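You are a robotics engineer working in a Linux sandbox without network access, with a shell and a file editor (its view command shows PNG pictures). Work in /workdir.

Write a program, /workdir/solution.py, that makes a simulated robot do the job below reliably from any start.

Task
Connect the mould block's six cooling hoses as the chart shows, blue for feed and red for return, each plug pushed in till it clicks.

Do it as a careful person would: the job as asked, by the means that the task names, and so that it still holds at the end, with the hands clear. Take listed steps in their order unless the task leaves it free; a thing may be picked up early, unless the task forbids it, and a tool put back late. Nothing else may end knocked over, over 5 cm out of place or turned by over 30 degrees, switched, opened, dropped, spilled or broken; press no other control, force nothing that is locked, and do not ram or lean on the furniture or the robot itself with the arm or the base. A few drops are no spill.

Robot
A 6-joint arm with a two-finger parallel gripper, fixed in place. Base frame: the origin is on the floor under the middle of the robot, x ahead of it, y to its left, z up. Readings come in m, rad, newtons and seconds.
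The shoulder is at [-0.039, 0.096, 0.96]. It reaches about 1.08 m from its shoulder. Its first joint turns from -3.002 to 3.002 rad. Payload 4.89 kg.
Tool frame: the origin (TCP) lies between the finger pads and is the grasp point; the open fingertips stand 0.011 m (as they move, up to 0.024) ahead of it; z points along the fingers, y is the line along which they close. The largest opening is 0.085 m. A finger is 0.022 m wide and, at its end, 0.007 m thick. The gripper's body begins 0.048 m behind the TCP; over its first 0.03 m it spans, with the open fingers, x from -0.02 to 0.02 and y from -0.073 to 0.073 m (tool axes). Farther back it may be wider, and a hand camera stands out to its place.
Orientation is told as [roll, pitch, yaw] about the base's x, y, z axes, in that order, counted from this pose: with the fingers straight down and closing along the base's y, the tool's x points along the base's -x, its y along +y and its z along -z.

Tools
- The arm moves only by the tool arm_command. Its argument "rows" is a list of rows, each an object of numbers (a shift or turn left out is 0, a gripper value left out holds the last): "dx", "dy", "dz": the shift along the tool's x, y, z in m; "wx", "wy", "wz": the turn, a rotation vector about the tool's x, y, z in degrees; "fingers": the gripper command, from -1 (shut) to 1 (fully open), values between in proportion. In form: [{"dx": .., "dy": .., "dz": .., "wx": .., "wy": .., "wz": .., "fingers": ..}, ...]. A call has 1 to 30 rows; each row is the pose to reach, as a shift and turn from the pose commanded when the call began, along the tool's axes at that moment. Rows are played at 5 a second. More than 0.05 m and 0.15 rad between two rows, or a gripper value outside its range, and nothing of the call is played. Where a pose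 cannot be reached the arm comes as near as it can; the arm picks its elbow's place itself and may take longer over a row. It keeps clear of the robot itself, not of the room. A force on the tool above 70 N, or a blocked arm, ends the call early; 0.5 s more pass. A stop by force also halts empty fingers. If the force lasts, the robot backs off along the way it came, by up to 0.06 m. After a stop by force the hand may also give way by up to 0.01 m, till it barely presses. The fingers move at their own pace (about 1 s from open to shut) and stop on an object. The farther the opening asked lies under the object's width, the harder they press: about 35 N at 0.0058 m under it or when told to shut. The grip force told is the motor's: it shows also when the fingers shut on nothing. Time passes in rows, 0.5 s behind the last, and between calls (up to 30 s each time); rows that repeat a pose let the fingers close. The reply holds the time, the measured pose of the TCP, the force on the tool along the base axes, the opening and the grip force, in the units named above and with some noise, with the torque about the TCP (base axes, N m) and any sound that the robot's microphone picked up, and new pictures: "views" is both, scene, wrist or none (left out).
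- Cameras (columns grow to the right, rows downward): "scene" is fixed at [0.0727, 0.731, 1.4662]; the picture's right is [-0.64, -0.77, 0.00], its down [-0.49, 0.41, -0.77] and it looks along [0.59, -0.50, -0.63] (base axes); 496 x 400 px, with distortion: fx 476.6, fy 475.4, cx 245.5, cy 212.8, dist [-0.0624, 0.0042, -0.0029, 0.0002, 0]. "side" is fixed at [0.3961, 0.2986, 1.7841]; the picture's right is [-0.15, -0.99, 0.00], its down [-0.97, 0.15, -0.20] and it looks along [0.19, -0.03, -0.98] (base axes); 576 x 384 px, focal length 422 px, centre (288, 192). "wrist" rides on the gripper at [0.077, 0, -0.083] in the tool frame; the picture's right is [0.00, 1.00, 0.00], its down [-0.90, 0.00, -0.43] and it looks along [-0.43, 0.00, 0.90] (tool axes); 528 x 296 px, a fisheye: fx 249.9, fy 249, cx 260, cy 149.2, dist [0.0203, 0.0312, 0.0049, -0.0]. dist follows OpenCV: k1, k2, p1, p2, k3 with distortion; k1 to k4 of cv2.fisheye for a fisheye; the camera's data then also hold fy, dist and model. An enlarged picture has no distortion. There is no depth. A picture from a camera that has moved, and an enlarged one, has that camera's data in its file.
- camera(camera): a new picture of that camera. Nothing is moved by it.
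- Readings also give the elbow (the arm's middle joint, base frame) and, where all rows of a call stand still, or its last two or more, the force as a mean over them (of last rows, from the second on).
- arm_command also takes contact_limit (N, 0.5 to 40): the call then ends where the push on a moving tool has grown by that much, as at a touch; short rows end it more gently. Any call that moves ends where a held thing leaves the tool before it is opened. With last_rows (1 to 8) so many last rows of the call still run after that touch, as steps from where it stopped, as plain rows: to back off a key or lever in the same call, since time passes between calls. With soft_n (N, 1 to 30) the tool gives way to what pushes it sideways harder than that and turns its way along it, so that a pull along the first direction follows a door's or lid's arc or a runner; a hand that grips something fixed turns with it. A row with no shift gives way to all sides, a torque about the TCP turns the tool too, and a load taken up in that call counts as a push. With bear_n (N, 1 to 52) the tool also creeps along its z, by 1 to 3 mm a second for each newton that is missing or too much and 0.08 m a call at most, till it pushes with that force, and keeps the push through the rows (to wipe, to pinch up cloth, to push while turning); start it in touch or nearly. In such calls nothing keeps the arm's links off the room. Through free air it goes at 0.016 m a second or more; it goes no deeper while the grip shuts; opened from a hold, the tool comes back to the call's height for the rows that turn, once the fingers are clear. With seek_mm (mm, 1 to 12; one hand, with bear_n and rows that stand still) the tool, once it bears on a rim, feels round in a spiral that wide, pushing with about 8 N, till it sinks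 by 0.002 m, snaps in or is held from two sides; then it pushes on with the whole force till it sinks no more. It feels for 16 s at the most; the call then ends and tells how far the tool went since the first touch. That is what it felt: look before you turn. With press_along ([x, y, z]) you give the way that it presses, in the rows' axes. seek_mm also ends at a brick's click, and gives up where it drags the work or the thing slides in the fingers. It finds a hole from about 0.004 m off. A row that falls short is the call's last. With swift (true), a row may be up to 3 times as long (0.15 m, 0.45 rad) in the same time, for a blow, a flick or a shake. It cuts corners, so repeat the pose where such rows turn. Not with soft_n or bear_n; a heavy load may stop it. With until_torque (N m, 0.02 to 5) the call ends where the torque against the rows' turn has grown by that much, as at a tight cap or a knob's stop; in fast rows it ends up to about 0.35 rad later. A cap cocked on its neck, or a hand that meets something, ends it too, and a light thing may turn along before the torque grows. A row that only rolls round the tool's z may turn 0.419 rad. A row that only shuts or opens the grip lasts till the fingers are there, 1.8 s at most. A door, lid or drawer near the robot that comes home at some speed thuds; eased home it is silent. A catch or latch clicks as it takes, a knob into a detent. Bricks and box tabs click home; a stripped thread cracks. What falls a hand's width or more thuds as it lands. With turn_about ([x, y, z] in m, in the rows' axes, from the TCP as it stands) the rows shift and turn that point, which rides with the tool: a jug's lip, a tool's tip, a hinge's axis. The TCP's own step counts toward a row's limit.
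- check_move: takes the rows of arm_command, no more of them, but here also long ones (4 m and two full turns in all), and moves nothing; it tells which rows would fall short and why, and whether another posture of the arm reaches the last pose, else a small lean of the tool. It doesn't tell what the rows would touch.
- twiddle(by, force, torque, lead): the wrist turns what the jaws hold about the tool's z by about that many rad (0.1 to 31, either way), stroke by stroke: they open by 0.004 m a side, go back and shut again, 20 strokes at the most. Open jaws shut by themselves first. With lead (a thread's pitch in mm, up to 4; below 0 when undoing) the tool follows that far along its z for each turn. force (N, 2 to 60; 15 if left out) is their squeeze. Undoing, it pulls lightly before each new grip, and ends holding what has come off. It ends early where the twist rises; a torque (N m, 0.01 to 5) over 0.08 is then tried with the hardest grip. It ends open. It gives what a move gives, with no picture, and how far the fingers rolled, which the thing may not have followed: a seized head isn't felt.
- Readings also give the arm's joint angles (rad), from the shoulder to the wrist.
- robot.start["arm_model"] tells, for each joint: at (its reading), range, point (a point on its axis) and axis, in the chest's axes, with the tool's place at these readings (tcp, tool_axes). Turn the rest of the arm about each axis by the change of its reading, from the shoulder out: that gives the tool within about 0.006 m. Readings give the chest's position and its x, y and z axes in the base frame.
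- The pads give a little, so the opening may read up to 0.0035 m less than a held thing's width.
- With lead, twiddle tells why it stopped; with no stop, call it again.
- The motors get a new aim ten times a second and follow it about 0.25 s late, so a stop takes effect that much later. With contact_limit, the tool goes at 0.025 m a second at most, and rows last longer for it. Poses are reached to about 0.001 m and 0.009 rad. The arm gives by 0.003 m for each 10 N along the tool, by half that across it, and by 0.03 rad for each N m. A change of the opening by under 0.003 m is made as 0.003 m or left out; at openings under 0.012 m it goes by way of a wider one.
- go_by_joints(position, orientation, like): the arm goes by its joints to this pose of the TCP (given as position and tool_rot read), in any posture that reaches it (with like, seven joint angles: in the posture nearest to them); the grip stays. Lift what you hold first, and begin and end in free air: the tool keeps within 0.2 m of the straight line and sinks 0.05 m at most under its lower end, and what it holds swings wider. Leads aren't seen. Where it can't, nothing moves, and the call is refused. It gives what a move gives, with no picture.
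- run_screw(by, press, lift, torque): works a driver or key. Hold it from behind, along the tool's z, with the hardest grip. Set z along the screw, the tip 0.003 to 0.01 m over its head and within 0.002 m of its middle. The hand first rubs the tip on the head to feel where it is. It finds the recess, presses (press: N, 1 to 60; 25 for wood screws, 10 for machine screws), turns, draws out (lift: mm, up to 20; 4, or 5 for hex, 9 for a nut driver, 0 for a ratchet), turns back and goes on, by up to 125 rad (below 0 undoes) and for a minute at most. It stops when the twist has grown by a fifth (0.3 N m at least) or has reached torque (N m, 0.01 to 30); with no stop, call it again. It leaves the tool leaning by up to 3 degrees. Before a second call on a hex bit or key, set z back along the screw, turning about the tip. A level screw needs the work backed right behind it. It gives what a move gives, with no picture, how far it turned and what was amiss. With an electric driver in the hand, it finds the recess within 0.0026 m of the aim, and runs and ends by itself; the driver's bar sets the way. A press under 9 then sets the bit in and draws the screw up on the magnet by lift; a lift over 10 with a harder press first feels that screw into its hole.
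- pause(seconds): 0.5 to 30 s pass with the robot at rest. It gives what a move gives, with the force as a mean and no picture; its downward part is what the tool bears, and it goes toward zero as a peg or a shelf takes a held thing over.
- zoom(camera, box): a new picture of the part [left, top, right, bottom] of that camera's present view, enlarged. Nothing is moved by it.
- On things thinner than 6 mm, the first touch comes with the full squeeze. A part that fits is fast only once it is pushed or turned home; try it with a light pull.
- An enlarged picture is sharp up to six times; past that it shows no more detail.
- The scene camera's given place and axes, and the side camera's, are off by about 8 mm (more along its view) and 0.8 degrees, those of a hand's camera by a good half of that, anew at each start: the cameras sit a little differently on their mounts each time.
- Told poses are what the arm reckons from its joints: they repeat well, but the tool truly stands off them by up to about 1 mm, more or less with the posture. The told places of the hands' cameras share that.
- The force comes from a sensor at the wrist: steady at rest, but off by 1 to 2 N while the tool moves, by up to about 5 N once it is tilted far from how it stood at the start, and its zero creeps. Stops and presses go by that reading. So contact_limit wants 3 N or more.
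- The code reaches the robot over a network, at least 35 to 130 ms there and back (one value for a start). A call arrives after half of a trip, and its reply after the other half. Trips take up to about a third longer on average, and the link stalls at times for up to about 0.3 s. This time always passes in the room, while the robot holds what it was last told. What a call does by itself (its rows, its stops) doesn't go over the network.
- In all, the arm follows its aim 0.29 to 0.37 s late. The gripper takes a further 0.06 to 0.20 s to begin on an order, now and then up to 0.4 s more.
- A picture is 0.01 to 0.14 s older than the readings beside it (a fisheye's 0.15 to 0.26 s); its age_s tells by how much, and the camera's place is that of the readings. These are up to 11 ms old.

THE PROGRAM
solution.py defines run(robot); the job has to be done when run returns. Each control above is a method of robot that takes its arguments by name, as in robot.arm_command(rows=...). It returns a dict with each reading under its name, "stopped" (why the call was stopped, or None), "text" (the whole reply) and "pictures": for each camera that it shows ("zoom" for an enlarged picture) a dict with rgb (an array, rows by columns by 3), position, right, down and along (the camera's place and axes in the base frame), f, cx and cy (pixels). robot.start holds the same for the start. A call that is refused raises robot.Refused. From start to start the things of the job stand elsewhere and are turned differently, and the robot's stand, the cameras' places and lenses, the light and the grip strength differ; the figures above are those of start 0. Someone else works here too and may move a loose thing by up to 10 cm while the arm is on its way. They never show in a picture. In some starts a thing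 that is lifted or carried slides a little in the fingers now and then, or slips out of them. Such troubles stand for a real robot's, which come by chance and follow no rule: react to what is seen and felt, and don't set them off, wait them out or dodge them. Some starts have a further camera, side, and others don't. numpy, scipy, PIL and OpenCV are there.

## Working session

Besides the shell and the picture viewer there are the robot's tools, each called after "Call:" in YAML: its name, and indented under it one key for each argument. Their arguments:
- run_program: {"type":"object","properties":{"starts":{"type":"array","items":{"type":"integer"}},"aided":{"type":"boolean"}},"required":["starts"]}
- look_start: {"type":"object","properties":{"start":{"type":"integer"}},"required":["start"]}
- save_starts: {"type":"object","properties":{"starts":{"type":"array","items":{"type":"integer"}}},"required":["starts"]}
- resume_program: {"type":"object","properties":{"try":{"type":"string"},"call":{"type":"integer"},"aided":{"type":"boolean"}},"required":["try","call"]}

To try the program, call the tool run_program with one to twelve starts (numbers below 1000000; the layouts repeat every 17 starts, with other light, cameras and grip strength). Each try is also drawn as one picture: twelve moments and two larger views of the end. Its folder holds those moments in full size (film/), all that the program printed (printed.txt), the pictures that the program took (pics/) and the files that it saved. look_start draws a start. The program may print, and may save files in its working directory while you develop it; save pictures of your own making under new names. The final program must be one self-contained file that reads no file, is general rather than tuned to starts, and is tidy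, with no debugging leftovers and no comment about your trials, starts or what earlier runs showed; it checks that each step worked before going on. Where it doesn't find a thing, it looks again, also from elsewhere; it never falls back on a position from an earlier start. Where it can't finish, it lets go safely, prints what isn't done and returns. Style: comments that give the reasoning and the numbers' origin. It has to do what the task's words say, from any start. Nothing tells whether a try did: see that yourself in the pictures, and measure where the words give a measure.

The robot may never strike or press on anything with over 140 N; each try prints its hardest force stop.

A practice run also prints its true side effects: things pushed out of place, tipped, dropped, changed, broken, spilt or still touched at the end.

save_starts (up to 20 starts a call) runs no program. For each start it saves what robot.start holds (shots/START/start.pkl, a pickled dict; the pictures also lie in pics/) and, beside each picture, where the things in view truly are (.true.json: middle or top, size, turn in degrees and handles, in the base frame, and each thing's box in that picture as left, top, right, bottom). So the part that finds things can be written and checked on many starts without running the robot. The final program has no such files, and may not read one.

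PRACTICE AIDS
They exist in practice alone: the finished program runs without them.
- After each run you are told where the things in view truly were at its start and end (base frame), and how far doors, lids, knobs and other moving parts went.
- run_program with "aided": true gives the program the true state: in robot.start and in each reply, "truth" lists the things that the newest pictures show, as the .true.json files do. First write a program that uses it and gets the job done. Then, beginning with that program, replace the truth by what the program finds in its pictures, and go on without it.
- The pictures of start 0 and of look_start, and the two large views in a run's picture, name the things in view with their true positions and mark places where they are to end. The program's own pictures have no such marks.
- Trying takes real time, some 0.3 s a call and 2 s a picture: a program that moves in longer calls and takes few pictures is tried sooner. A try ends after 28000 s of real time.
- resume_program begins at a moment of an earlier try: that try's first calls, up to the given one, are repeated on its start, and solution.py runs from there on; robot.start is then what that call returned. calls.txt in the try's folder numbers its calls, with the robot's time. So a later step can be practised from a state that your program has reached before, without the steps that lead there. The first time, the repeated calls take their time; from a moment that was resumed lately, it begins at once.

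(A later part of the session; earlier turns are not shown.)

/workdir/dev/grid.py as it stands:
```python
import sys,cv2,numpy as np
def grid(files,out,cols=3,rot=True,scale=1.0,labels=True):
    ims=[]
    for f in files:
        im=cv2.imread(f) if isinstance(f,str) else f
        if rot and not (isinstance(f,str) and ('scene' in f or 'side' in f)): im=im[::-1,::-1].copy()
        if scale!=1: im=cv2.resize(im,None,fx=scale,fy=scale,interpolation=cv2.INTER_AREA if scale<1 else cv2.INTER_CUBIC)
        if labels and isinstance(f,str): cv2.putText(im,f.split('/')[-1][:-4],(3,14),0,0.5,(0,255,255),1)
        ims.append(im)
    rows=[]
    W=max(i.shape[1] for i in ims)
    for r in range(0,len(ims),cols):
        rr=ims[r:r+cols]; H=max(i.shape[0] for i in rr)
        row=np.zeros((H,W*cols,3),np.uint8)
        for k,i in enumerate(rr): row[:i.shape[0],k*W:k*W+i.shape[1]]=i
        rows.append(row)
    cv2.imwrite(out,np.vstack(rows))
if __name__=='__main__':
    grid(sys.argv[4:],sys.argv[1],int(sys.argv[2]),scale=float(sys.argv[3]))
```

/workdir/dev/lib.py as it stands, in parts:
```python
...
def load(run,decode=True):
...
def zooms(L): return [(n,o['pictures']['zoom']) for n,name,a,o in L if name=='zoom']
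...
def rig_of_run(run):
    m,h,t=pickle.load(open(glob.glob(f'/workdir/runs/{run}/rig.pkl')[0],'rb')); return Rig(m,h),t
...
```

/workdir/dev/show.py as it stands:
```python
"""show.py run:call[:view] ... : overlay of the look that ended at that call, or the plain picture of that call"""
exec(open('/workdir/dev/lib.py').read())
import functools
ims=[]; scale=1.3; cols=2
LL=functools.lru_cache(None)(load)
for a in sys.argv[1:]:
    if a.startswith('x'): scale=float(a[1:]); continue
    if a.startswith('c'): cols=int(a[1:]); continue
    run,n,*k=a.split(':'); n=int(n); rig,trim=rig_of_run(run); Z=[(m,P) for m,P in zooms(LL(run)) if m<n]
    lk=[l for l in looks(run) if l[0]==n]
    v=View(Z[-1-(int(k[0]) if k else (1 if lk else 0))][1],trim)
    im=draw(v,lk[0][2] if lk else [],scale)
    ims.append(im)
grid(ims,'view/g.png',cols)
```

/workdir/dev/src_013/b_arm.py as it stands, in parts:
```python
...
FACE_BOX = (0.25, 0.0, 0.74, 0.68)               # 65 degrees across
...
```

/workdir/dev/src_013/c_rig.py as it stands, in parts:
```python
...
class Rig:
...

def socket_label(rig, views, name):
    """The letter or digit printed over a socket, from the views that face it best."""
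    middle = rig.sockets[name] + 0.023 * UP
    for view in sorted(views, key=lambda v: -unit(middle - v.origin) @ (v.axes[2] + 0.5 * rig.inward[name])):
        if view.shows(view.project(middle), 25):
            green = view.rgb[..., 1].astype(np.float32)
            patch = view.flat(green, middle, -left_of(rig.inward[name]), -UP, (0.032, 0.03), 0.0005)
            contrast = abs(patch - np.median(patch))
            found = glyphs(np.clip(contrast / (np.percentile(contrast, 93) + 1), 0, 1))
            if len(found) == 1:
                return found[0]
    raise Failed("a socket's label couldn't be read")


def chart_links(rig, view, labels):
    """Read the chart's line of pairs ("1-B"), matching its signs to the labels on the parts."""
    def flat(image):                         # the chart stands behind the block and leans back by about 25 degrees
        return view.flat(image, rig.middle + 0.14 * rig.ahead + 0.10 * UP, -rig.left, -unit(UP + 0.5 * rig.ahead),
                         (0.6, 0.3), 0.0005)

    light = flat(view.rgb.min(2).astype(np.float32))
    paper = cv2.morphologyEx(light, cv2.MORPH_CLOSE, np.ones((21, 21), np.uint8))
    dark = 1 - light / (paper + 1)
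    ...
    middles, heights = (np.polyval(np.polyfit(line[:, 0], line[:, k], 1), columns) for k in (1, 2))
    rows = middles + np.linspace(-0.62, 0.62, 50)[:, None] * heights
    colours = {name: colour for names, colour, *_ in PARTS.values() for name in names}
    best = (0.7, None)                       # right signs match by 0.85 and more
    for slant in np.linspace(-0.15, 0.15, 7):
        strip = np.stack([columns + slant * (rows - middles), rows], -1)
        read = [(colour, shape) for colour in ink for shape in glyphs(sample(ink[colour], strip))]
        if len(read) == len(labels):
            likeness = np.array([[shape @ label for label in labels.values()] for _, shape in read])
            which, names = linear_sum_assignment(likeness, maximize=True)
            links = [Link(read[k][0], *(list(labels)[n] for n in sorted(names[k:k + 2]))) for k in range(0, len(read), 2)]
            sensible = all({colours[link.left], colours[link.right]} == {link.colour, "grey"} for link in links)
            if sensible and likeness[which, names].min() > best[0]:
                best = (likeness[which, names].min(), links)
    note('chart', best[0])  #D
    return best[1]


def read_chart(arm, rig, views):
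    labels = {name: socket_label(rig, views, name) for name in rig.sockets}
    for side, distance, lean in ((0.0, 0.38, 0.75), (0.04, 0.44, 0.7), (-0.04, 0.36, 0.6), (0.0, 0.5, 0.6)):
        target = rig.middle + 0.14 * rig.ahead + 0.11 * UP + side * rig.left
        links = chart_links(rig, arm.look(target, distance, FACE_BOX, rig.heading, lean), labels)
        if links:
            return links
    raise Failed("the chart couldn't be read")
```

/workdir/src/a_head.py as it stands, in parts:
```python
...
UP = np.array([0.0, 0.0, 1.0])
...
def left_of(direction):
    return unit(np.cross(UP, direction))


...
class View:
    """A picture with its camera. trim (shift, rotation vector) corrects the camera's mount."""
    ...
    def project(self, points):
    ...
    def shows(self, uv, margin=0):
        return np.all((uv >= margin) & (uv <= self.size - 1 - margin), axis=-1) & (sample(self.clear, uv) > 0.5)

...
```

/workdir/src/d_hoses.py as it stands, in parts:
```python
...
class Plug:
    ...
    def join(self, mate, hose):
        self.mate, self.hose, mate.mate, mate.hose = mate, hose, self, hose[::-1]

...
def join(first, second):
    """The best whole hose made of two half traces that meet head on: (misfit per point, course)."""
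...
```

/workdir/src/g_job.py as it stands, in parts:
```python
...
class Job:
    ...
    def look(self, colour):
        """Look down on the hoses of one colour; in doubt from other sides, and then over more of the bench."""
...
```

View /workdir/view/g.png

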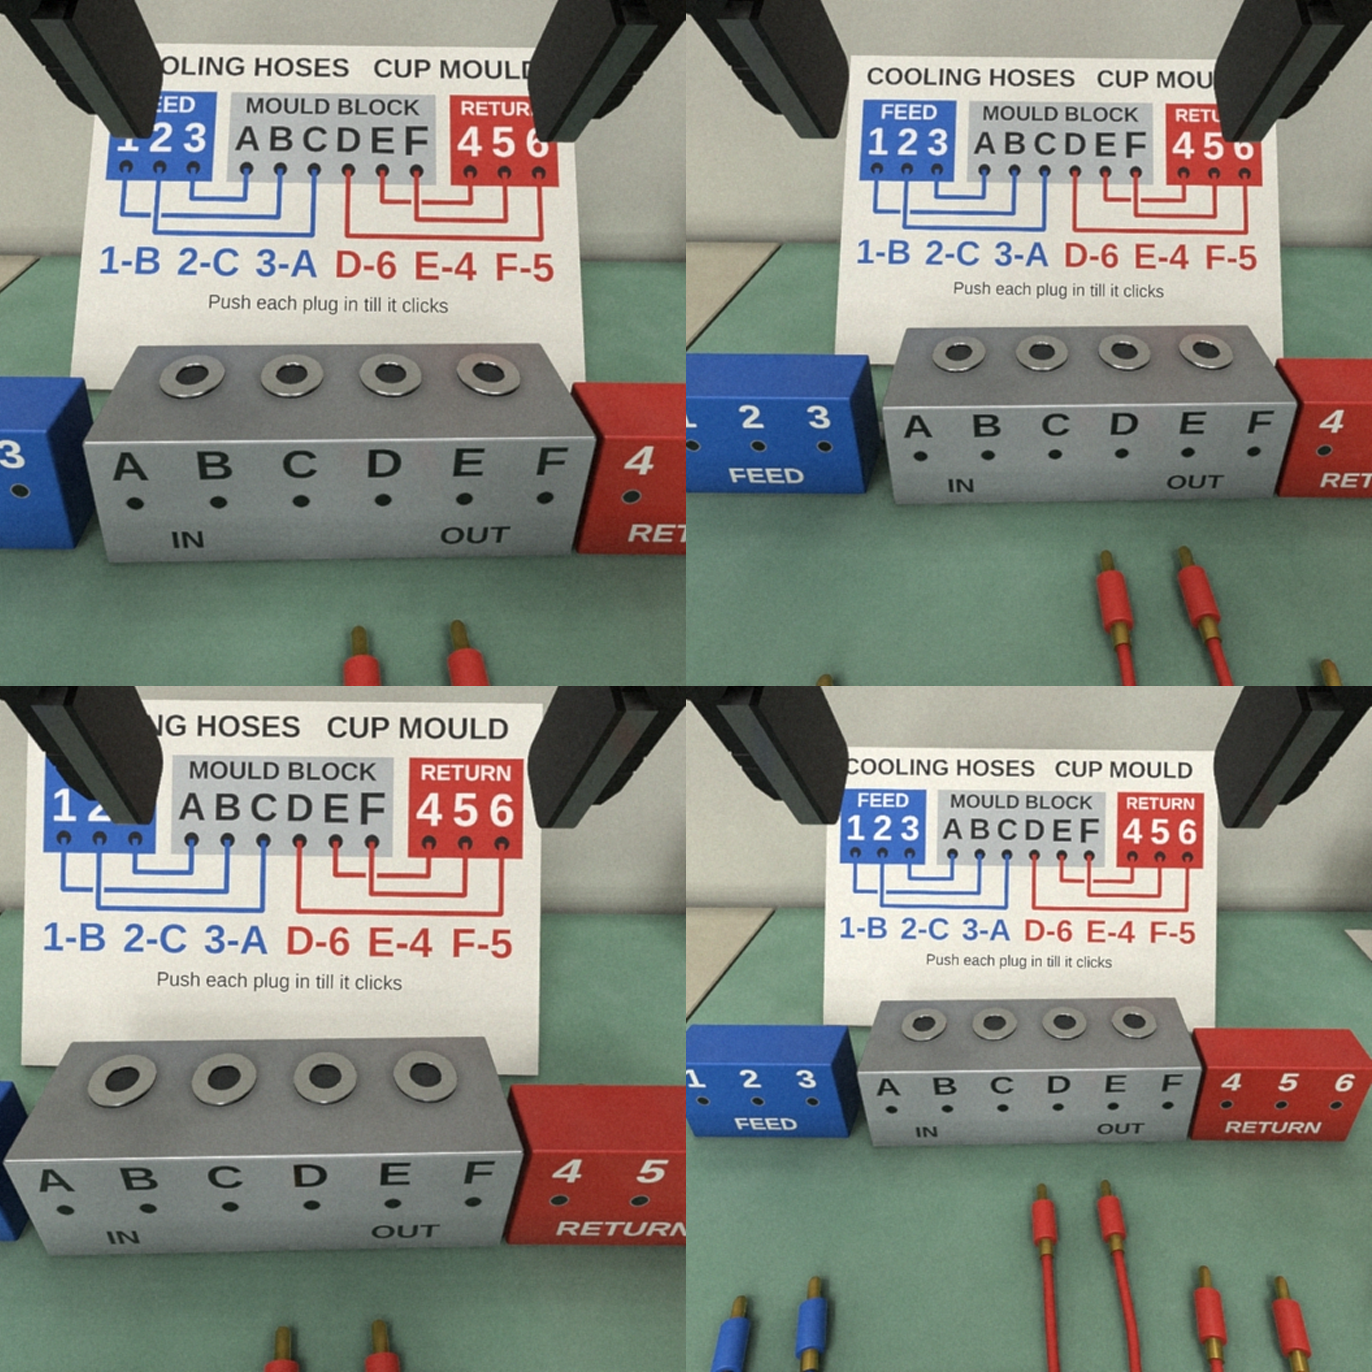

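```bash
cd /workdir && cat dev/t_chart.py; cat > dev/t_chart2.py <<'EOF'
exec(open('/workdir/dev/lib.py').read())
run=sys.argv[1]; L=load(run); rig,trim=rig_of_run(run); Z=zooms(L)
views=[View(P,trim) for n,P in Z if n<15]
labels={n:socket_label(rig,views,n) for n in rig.sockets}
row=lambda gs:np.hstack([np.pad(g.reshape(24,20),1) for g in gs])
rows=[row(labels.values())]
_l=linear_sum_assignment
def linear_sum_assignment(m,maximize):
    w,n=_l(m,maximize=maximize); print(''.join(list(labels)[k] for k in n),np.round(m[w,n],2)); return w,n
_g=glyphs
def glyphs(ink):
    g=_g(ink); print(len(g),end=' '); 
    if len(rows)<9 and g: rows.append(np.pad(row(g[:12]),((0,0),(0,22*(12-len(g[:12]))))))
    return g
for n,P in Z:
    if 15<=n<23: print(n,chart_links(rig,View(P,trim),labels))
cv2.imwrite('view/g.png',cv2.resize(np.clip(128+1200*np.vstack(rows),0,255).astype(np.uint8),None,fx=3,fy=3))
EOF
python3 dev/t_chart2.py 019_start30
```

```text
exec(open('/workdir/dev/lib.py').read())
ims=[]
for s in [0,2,3,4,6,7,8,9,10,11,13,15]:
    run=f'010_start{s}'; rig,trim=rig_of_run(run); Z=zooms(load(run))
    views=[View(P,trim) for n,P in Z[:7]]
    labels={k:socket_label(rig,views,k) for k in rig.sockets}
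    print(s,[bool(chart_links(rig,View(P,trim),labels)) for n,P in Z[7:-6]])
    ims.append(np.hstack([np.clip(128+l.reshape(24,20)*1500,0,255) for l in labels.values()]))

6 6 1B2C3AD6E4F5 [0.91 0.81 0.85 0.93 0.85 0.35 0.88 0.86 0.84 0.72 0.58 0.86]
6 6 1B2C3AD6E4F5 [0.96 0.93 0.93 0.96 0.94 0.17 0.92 0.9  0.92 0.81 0.57 0.91]
6 6 1B2C3AD6E4F5 [0.98 0.95 0.98 0.97 0.96 0.19 0.97 0.97 0.98 0.95 0.57 0.94]
6 6 1B2C3AD6E4F5 [0.98 0.97 0.97 0.98 0.97 0.19 0.97 0.98 0.99 0.97 0.5  0.97]
6 6 1B2C3AD6E4F5 [0.92 0.9  0.94 0.96 0.96 0.17 0.96 0.97 0.98 0.97 0.49 0.98]
6 6 1B2C34D6EAF5 [0.77 0.76 0.9  0.93 0.92 0.51 0.9  0.88 0.91 0.25 0.54 0.95]
6 6 1B2C34D6EAF5 [0.58 0.7  0.84 0.88 0.84 0.64 0.79 0.79 0.81 0.27 0.56 0.85]
16 None
6 6 1B2C3AD6E4F5 [0.91 0.81 0.84 0.93 0.87 0.34 0.83 0.84 0.86 0.7  0.56 0.86]
6 6 1B2C3AD6E4F5 [0.94 0.86 0.93 0.96 0.91 0.36 0.93 0.92 0.93 0.85 0.57 0.9 ]
6 6 1B2C3AD6E4F5 [0.98 0.95 0.99 0.97 0.98 0.19 0.98 0.96 0.97 0.96 0.53 0.92]
6 6 1B2C3AD6E4F5 [0.98 0.97 0.98 0.99 0.98 0.2  0.97 0.99 0.99 0.98 0.46 0.96]
6 6 1B2C3AD6E4F5 [0.93 0.95 0.96 0.97 0.97 0.18 0.96 0.97 0.99 0.98 0.51 0.98]
6 6 1B2C3AD6E4F5 [ 0.79  0.86  0.9   0.94  0.92 -0.09  0.92  0.88  0.95  0.93  0.49  0.93]
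6 6 1B2C34D6EAF5 [0.6  0.73 0.85 0.9  0.84 0.61 0.82 0.82 0.87 0.29 0.52 0.86]
18 None
6 6 1B2C3AD6E4F5 [0.91 0.8  0.86 0.93 0.86 0.36 0.85 0.86 0.86 0.69 0.56 0.87]
6 6 1B2C3AD6E4F5 [0.96 0.93 0.94 0.96 0.95 0.19 0.94 0.92 0.93 0.85 0.54 0.89]
6 6 1B2C3AD6E4F5 [0.98 0.96 0.99 0.99 0.97 0.19 0.99 0.97 0.98 0.96 0.54 0.9 ]
6 6 1B2C3AD6E4F5 [0.98 0.98 0.98 0.99 0.98 0.17 0.97 0.97 0.99 0.98 0.47 0.94]
6 6 1B2C3AD6E4F5 [0.86 0.92 0.95 0.97 0.96 0.14 0.96 0.94 0.98 0.98 0.46 0.96]
6 6 1B2C3AD6E4F5 [0.76 0.8  0.9  0.94 0.9  0.16 0.9  0.89 0.91 0.88 0.53 0.91]
6 6 1B2C34D6EAF5 [0.57 0.65 0.84 0.88 0.83 0.61 0.8  0.78 0.82 0.3  0.55 0.81]
20 None
6 6 1B2C3AD6E4F5 [0.9  0.8  0.85 0.91 0.87 0.33 0.83 0.85 0.88 0.81 0.55 0.87]
6 6 1B2C3AD6E4F5 [0.96 0.89 0.93 0.96 0.95 0.37 0.92 0.91 0.91 0.84 0.54 0.91]
6 6 1B2C3AD6E4F5 [0.97 0.96 0.98 0.98 0.98 0.17 0.97 0.97 0.97 0.95 0.49 0.94]
6 6 1B2C3AD6E4F5 [0.98 0.97 0.98 0.98 0.98 0.18 0.98 0.98 0.99 0.97 0.48 0.96]
6 6 1B2C3AD6E4F5 [0.89 0.93 0.96 0.97 0.96 0.16 0.96 0.96 0.96 0.97 0.47 0.97]
6 6 1B2C3AD6E4F5 [ 0.73  0.89  0.91  0.94  0.92 -0.07  0.92  0.89  0.9   0.93  0.51  0.94]
6 6 1B2C34D6EAF5 [0.53 0.75 0.85 0.9  0.84 0.7  0.85 0.77 0.87 0.28 0.54 0.84]
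22 None
```

View /workdir/view/g.png

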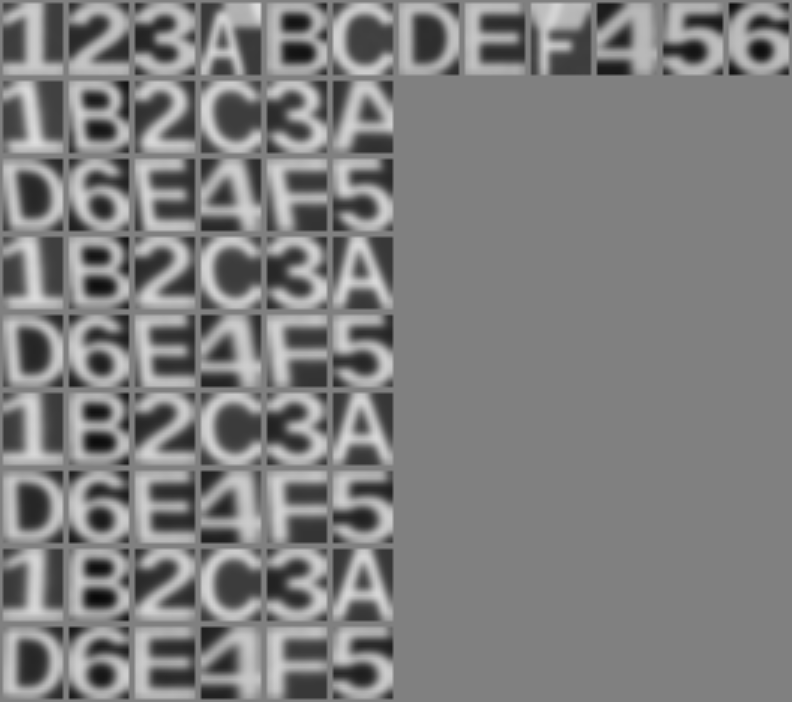

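```bash
cd /workdir && cat > dev/sub.py <<'EOF'
def sub(p,*pairs):
    p='/workdir/src/'+p; s=open(p).read()
    for a,b in pairs:
        assert s.count(a)==1,(p,a,s.count(a))
        s=s.replace(a,b)
    open(p,'w').write(s)
def between(p,a,b,new):
    p='/workdir/src/'+p; s=open(p).read()
    assert s.count(a)==1,(p,a,s.count(a))
    i=s.index(a); j=s.index(b,i) if b else len(s)
    open(p,'w').write(s[:i]+new+s[j:])
EOF
python3 - <<'EOF'
exec(open('/workdir/dev/sub.py').read())
between('c_rig.py','def socket_label(','def chart_links','''def socket_label(rig, views, name):
    """The letter or digit printed over a socket, from each view that shows it: a finger may spoil some."""
    middle, samples = rig.sockets[name] + 0.023 * UP, []
    for view in views:
        if view.shows(view.project(middle), 25):
            green = view.rgb[..., 1].astype(np.float32)
            patch = view.flat(green, middle, -left_of(rig.inward[name]), -UP, (0.032, 0.03), 0.0005)
            contrast = abs(patch - np.median(patch))
            found = glyphs(np.clip(contrast / (np.percentile(contrast, 93) + 1), 0, 1))
            if len(found) == 1:
                samples += found
    return samples


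''')
sub('c_rig.py',
("            likeness = np.array([[shape @ label for label in labels.values()] for _, shape in read])\n",
 "            likeness = np.array([[max((shape @ sign for sign in label), default=0) for label in labels.values()]\n                                 for _, shape in read])\n"),
('''    labels = {name: socket_label(rig, views, name) for name in rig.sockets}
''',''),
('''        links = chart_links(rig, arm.look(target, distance, FACE_BOX, rig.heading, lean), labels)
''','''        views = views + [arm.look(target, distance, FACE_BOX, rig.heading, lean)]
        links = chart_links(rig, views[-1], {name: socket_label(rig, views, name) for name in rig.sockets})
'''))
EOF
cat > dev/t_chart.py <<'EOF'
exec(open('/workdir/dev/lib.py').read())
VERBOSE=True
import os
for d in sorted(sum((glob.glob(f'runs/{a}*') for a in sys.argv[1:]),[])):
    run=os.path.basename(d); rig,trim=rig_of_run(run)
    n=int(open(d+'/notes.txt').read().split('] chart')[0].split('[')[-1])
    views=[View(P,trim) for m,P in zooms([e for e in load(run,False) if e[0]<n]) for P in [dict(P,rgb=cv2.imdecode(P['rgb'],1))]]
    labels={k:socket_label(rig,views,k) for k in rig.sockets}
    print(run,[len(v) for v in labels.values()],end=' '); l=chart_links(rig,views[-1],labels)
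    assert l and ''.join(k.left+k.right for k in l)=='1B2C3AD6E4F5'
EOF
python3 dev/t_chart.py 018 019; python3 dev/plan.py 019_start23:306,328,396,519,548,574 c2 k0.8; grep -n "" runs/019_start23/notes.txt | awk -F'[][]' '$2>=305 && $2<=340 || $2>=515' | cut -c1-220
```

```text
018_start0 [2, 2, 4, 6, 5, 5, 5, 6, 6, 2, 2, 2] chart 0.9622319087271518
018_start10 [2, 2, 3, 6, 5, 5, 5, 5, 6, 3, 2, 2] chart 0.9463980288325573
018_start2 [2, 2, 3, 6, 5, 4, 5, 5, 6, 3, 2, 2] chart 0.9642769203729763
018_start7 [2, 2, 2, 6, 5, 5, 5, 5, 6, 2, 2, 2] chart 0.907781532156344
019_start20 [2, 2, 2, 6, 5, 5, 5, 5, 6, 3, 2, 2] chart 0.9644568369333275
019_start21 [2, 2, 3, 6, 5, 5, 6, 5, 6, 2, 2, 2] chart 0.9552481597582645
019_start23 [2, 2, 3, 6, 5, 4, 5, 5, 6, 3, 2, 2] chart 0.9510138134939677
019_start24 [2, 2, 3, 6, 5, 4, 5, 5, 6, 2, 2, 2] chart 0.9597395500403391
019_start25 [2, 2, 3, 6, 5, 5, 5, 5, 6, 3, 2, 2] chart 0.9330933249339515
019_start30 [2, 2, 2, 6, 5, 5, 5, 5, 6, 6, 2, 2] chart 0.9707034238986543
159:[305] HOME C True
160:[311] LOOK b1B b2C boo rDE rF?
161:[311]   option A [0.6713 0.4691 0.7499] cost 8.2 room 3.7 landing 0.05 0.5 ridden 0 outlook 0.0
162:[311]   option 3 [0.6486 0.5241 0.7487] cost 23.7 room -7.8 landing -0.055 0.8 ridden 0 outlook 0.0
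163:[311] FIRST A [0.6713 0.4691 0.7499] 0.05
164:[314] refit [0.0393 0.3393 0.5319] 0.008 -0.0 1.0
165:[314] hold 3.4 3.5 0.0238 [-0.0008 -0.0011  0.0197] 0.12 roll -0.18
166:[316] descent False -1.9 [-0.3  1.9  2.6]
167:[319]     t=738.8 F=[2.4, 2.6, -6.9] w=0.0168 stopped in row 28: the force on the tool changed by as much as was asked; the commanded pose now lies on the row's line, as far along as the tool got
168:[319] MISHAP stopped in row 28: the force on the tool changed by as much as was asked; the commanded pose now lies on the row's line, as far along as the tool got
169:[328] LOOK b1B b2C boo rEo rF?
170:[328]   option A [0.67   0.4708 0.7492] cost 8.1 room 3.4 landing 0.05 0.5 ridden 0 outlook 0.0
171:[328]   option 3 [0.6503 0.5279 0.75  ] cost 22.6 room -7.5 landing -0.05 0.9 ridden 0 outlook 0.0
172:[328] FIRST A [0.67   0.4708 0.7492] 0.05
173:[331] refit [-0.0563  0.3848  1.4142] -0.01 0.0 1.0
174:[331] hold 2.1 3.8 0.0238 [-0.004  -0.0014  0.0186] 0.12 roll -0.09
175:[333] descent False -2.0 [-0.6  1.1  1.5]
176:[336]     t=781.0 F=[3.4, 0.9, -7.6] w=0.0168 stopped in row 27: the force on the tool changed by as much as was asked; the commanded pose now lies on the row's line, as far along as the tool got
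177:[336] MISHAP stopped in row 27: the force on the tool changed by as much as was asked; the commanded pose now lies on the row's line, as far along as the tool got
276:[519] LOOK b1B b2C boo rDE rF?
277:[519]   option A [0.6522 0.4851 0.75  ] cost 17.2 room 4.1 landing 0.05 0.6 ridden 0 outlook 0.0
278:[519]   option 3 [0.6347 0.5232 0.7488] cost 22.8 room -7.4 landing -0.05 1.1 ridden 0 outlook 0.0
279:[519] FIRST A [0.6522 0.4851 0.75  ] 0.05
280:[519] ASIDE None [0.6522 0.4851 0.75  ]
281:[519] hose hold 15.1 0.087 [0.5756 0.4444 0.7441] -0.01
282:[523]     t=1182.6 F=[0.2, 1.1, 0.7] w=0.0193 stopped in row 15: the force on the tool changed by as much as was asked; the commanded pose now lies on the row's line, as far along as the tool got
283:[523] descent True -1.6 [0.2 1.1 0.7]
284:[525] place (np.float64(1.7), array([ -15.2605, -112.7254,    0.    ]), 1.06)
285:[540] LOOK b1B b2C boo rDE rF?
286:[540]   option 3 [0.5713 0.4184 0.7502] cost 6.4 room 4.2 landing -0.05 0.8 ridden 0 outlook 0.0
287:[540]   option A [0.6013 0.4238 0.7503] cost 21.8 room -5.0 landing 0.05 0.4 ridden 0 outlook 0.0
288:[540] FIRST 3 [0.5713 0.4184 0.7502] -0.05
289:[543] refit [-0.5443  0.1324  0.5607] 0.014 -0.06 1.0
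290:[543] hold 0.7 4.3 0.0238 [-0.0039 -0.0014  0.0192] 0.26 roll -0.0
291:[545] descent False -1.9 [ 0.7 -0.9  4.4]
292:[554] held [-0.0035  0.0003  0.0202  0.2591  0.0058] 0.53 [0.53 0.53 0.53 0.53]
293:[554] mouth 3 [-0.   -0.05  0.4 ] 0.99
294:[556] entry [-0.27 -0.06  0.09]
295:[557] push 0.019 [-17.4   -6.39   2.73] 13.0 
296:[558] push 0.0215 [-23.14  -7.01   3.43] 14.2 
297:[559]     t=1295.5 F=[-19.73, -5.77, 2.29] w=0.0168  heard: snap
298:[559] push 0.024 [-18.55  -6.19   2.51] 17.9 heard: snap
299:[562] HOME 3 True
300:[568] LOOK b1B b2C b3o rDE rF?
301:[574] LOOK bB? bC? bo? rD6 rE4 rF5
```

```bash
cd /workdir && python3 dev/plan.py 019_start23:23,198,257,311,519,568 c2 k0.8; cp view/g.png view/h.png; python3 dev/show.py 019_start23:311 019_start23:568 x1.5 c2
```

```text
(no output)
```

View /workdir/view/h.png

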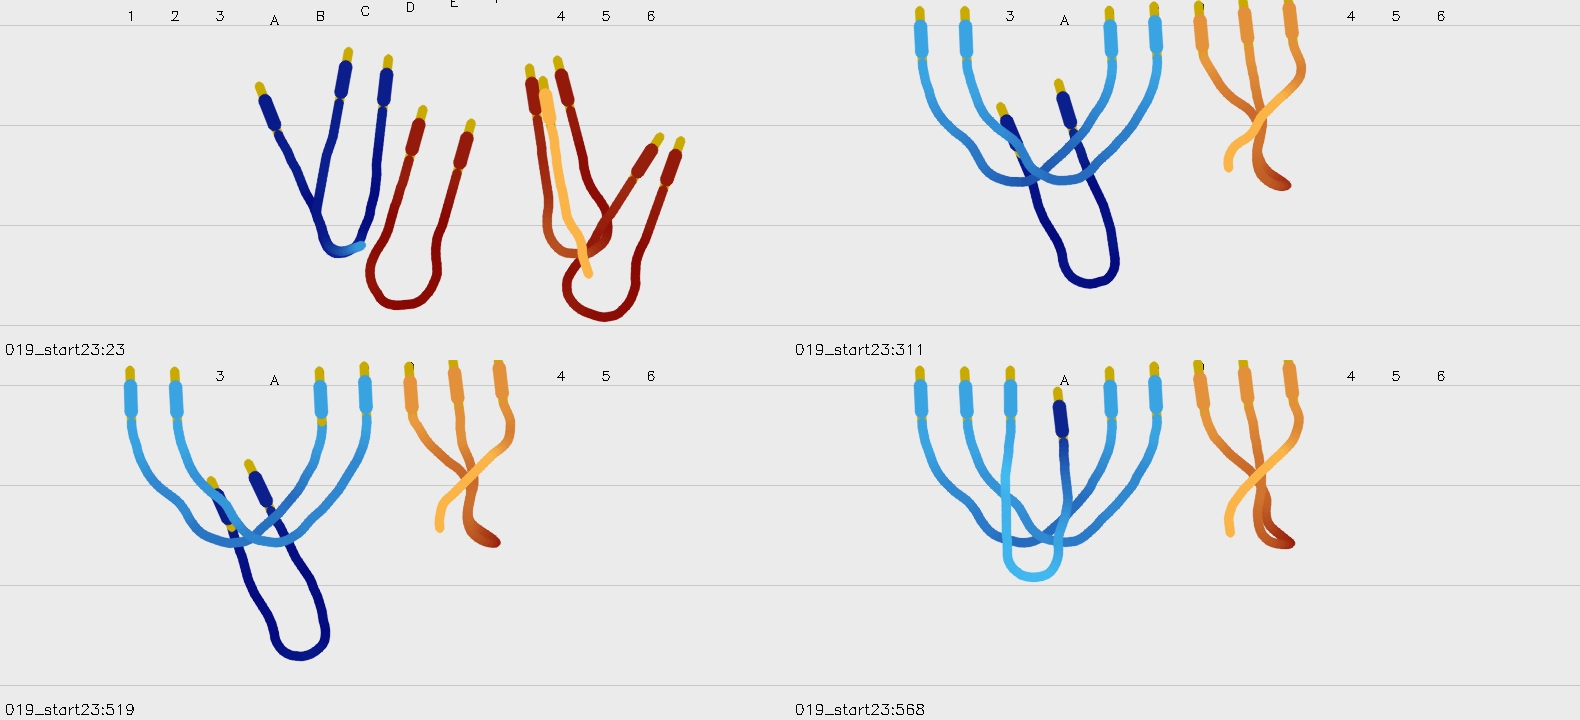

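View /workdir/view/g.png

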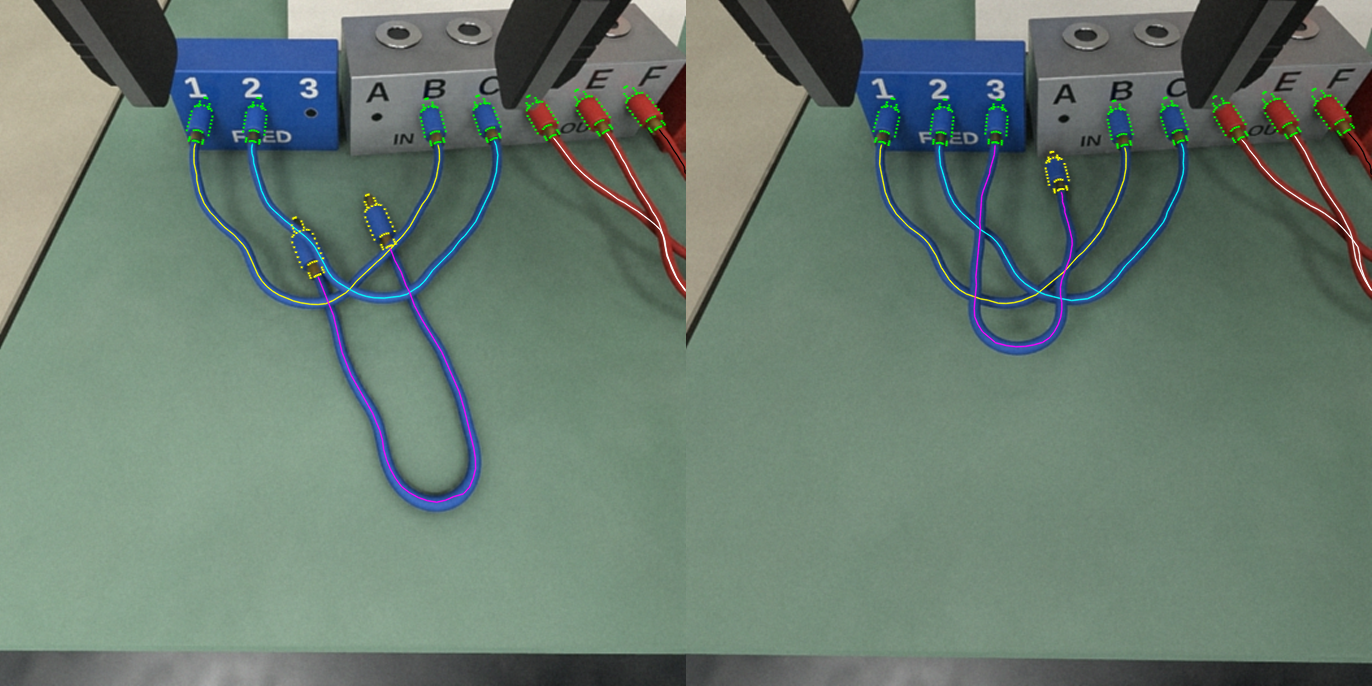

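```bash
cd /workdir && cat > dev/nt.sh <<'EOF'
#!/bin/bash
# nt.sh run from to
awk -F'[][]' -v a=$2 -v b=$3 '$2>=a && $2<=b' /workdir/runs/$1/notes.txt | sed 's/: the force on the tool changed.*//; s/np.float64//' | cut -c1-170
EOF
chmod +x dev/nt.sh; dev/nt.sh 019_start20 345 385; echo; dev/nt.sh 019_start21 75 90;  dev/nt.sh 019_start21 286 375
```

```text
[347] refit [ 0.2282 -0.0076 -0.2728] -0.007 0.28 1.0
[347] hold 0.0 4.9 0.0288 [-0.0039 -0.      0.0192] 0.26 roll 0.0
[349] descent False -3.6 [ 0.2 -0.2  0.6]
[355] held [-0.0056  0.      0.0181  0.2487  0.0008] 0.53 [0.53 0.53 0.53 0.53]
[355] mouth 2 [0.0001 0.1    0.1   ] 1.0
[357] entry [-0.73  0.15 -0.58]
[358] push 0.019 [-18.41  -1.9    1.92] 12.9 
[359] push 0.0215 [-23.89  -3.1    3.19] 13.7 
[360] push 0.024 [-30.91  -3.67   3.95] 14.1 
[362] held [-0.0059  0.0003  0.0183  0.2533 -0.0032] 0.54 [0.54 0.54 0.54 0.54]
[364] HOME 2 False
[370] LOOK b1B b2C boo rDo rE? rF?
[370] PUSH 2 5.0
[373] refit [0. 0. 0.] 0.0 0.02 1.0
[373] hold 0.0 9.5 0.0288 [-0.0039  0.0003  0.0192] 0.26 roll 0.0
[375] descent False -0.9 [0.3 0.  0.6]
[379] held [-0.0065 -0.0001  0.0211  0.2152  0.0015] 0.53 [0.53 0.53 0.53 0.53]
[381] push 0.019 [-14.85  -3.91   2.6 ] 13.6 
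[382] push 0.0215 [-21.73  -5.62   3.8 ] 14.3 
[383]     t=877.0 F=[-17.64, -2.11, 1.9] w=0.0168  heard: snap
[383] push 0.024 [-16.86  -5.03   1.78] 18.3 heard: snap

[77] LOOK boo rD6 roo roo
[77]   option 4 [ 0.7682 -0.0392  0.7498] cost 6.3 room 14.9 landing 0.075 10.6 ridden 0 outlook 8.9
[77]   option E [0.7818 0.1143 0.7495] cost 0.0 room 15.5 landing -0.08 14.6 ridden 0 outlook 0.0
[77]   option 4 [0.7844 0.0651 0.7497] cost 1.9 room 4.2 landing 0.07 12.3 ridden 0 outlook 0.0
[77]   option E [0.7743 0.0102 0.7491] cost 13.8 room 4.1 landing -0.085 1.8 ridden 0 outlook 8.9
[77] FIRST E [0.7818 0.1143 0.7495] -0.08
[80] refit [-0.0052  0.2108  0.2457] 0.005 -0.01 0.97
[80] hold 0.0 15.0 0.0288 [-0.0037 -0.0003  0.0197] 0.26 roll 0.0
[82] descent False -2.1 [-1.2 -0.6  4.6]
[85]     t=177.9 F=[0.3, -0.2, -1.3] w=0.0168 stopped in row 30
[85] MISHAP stopped in row 30
[86]     t=184.6 F=[1.4, 0.2, 3.7] w=0.0168 stopped in row 29
[288] refit [0.2734 0.179  0.33  ] -0.003 0.28 1.0
[288] hold 0.0 5.6 0.0288 [-0.0039 -0.0005  0.0192] 0.26 roll 0.0
[290] descent False -4.1 [0.  0.7 1.9]
[296] held [-0.0069 -0.0002  0.0178  0.2371 -0.0028] 0.49 [0.49 0.49 0.49 0.49]
[296] mouth 2 [ 0.0003  0.1    -0.05  ] 0.98
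[298] entry [-0.17 -0.33 -0.2 ]
[299] push 0.019 [-15.35  -2.41   1.68] 13.7 
[300] push 0.0215 [-21.3   -5.67   1.91] 14.6 
[301] push 0.024 [-28.63  -7.62   2.91] 15.0 
[303] held [-0.0067 -0.0001  0.0177  0.2387 -0.0013] 0.48 [0.47 0.48 0.45 0.45]
[305] HOME 2 False
[311] LOOK b1B b2C boo rD? rE? rF?
[311] PUSH 2 5.4
[314] refit [0. 0. 0.] 0.0 0.01 1.0
[314] hold 0.0 9.4 0.0288 [-0.0039 -0.0001  0.0192] 0.26 roll 0.0
[316] descent False -2.0 [-0.9 -0.5  1.6]
[320] held [-0.0064 -0.0004  0.0195  0.2157 -0.0207] 0.5 [0.5 0.5 0.5 0.5]
[322] push 0.019 [-15.93  -2.72   3.75] 13.0 
[323] push 0.0215 [-22.17  -5.05   4.11] 14.1 
[324]     t=711.7 F=[-17.41, -3.33, 4.55] w=0.0168  heard: snap
[324] push 0.024 [-16.92  -2.99   3.56] 18.3 heard: snap
[327] HOME 2 True
[333] LOOK b1B b2C boo rD? rEF
[333]   option 3 [0.8152 0.56   0.7498] cost 12.5 room -1.3 landing -0.055 0.5 ridden 0 outlook 0.0
[333]   option A [0.8187 0.5869 0.7504] cost 19.3 room -2.0 landing 0.05 0.4 ridden 0 outlook 0.0
[333] FIRST 3 [0.8152 0.56   0.7498] -0.055
[336] refit [-0.3701 -0.2627  0.4451] 0.009 0.02 1.0
[336] hold 7.1 -1.4 0.0238 [-0.0006  0.001   0.02  ] 0.26 roll 0.09
[338]     t=739.7 F=[-0.4, -0.1, 2.0] w=0.0236 stopped in row 15
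[338] descent True -1.9 [-0.4 -0.1  2. ]
[347] held [ 0.0017 -0.0003  0.0184  0.2528 -0.009 ] 0.53 [0.53 0.53 0.53 0.53]
[347] mouth 3 [-0.0005 -0.2     0.1   ] 0.98
[349] entry [-2.61  1.24  1.85]
[352] held [ 0.0017 -0.0004  0.0182  0.2603 -0.0086] 0.53 [0.53 0.53 0.53 0.53]
[354] HOME 3 False
[360] LOOK b1B b2C b3o rD? rEF
[360] PUSH 3 4.4
[363] refit [0. 0. 0.] 0.0 -0.04 1.0
[363] hold 0.0 8.5 0.0288 [-0.0039 -0.0004  0.0192] 0.26 roll 0.0
[365] descent False -1.6 [-0.5 -0.3  0.9]
[369] held [-0.0052  0.      0.0184  0.2489  0.0103] 0.52 [0.52 0.52 0.52 0.52]
[371] push 0.019 [-17.35  -3.08   6.11] 13.4 
[372]     t=813.7 F=[-14.27, -1.76, 4.93] w=0.0168  heard: snap
[372] push 0.0215 [-12.9   -2.37   4.41] 17.4 heard: snap
[375] HOME 3 True
```

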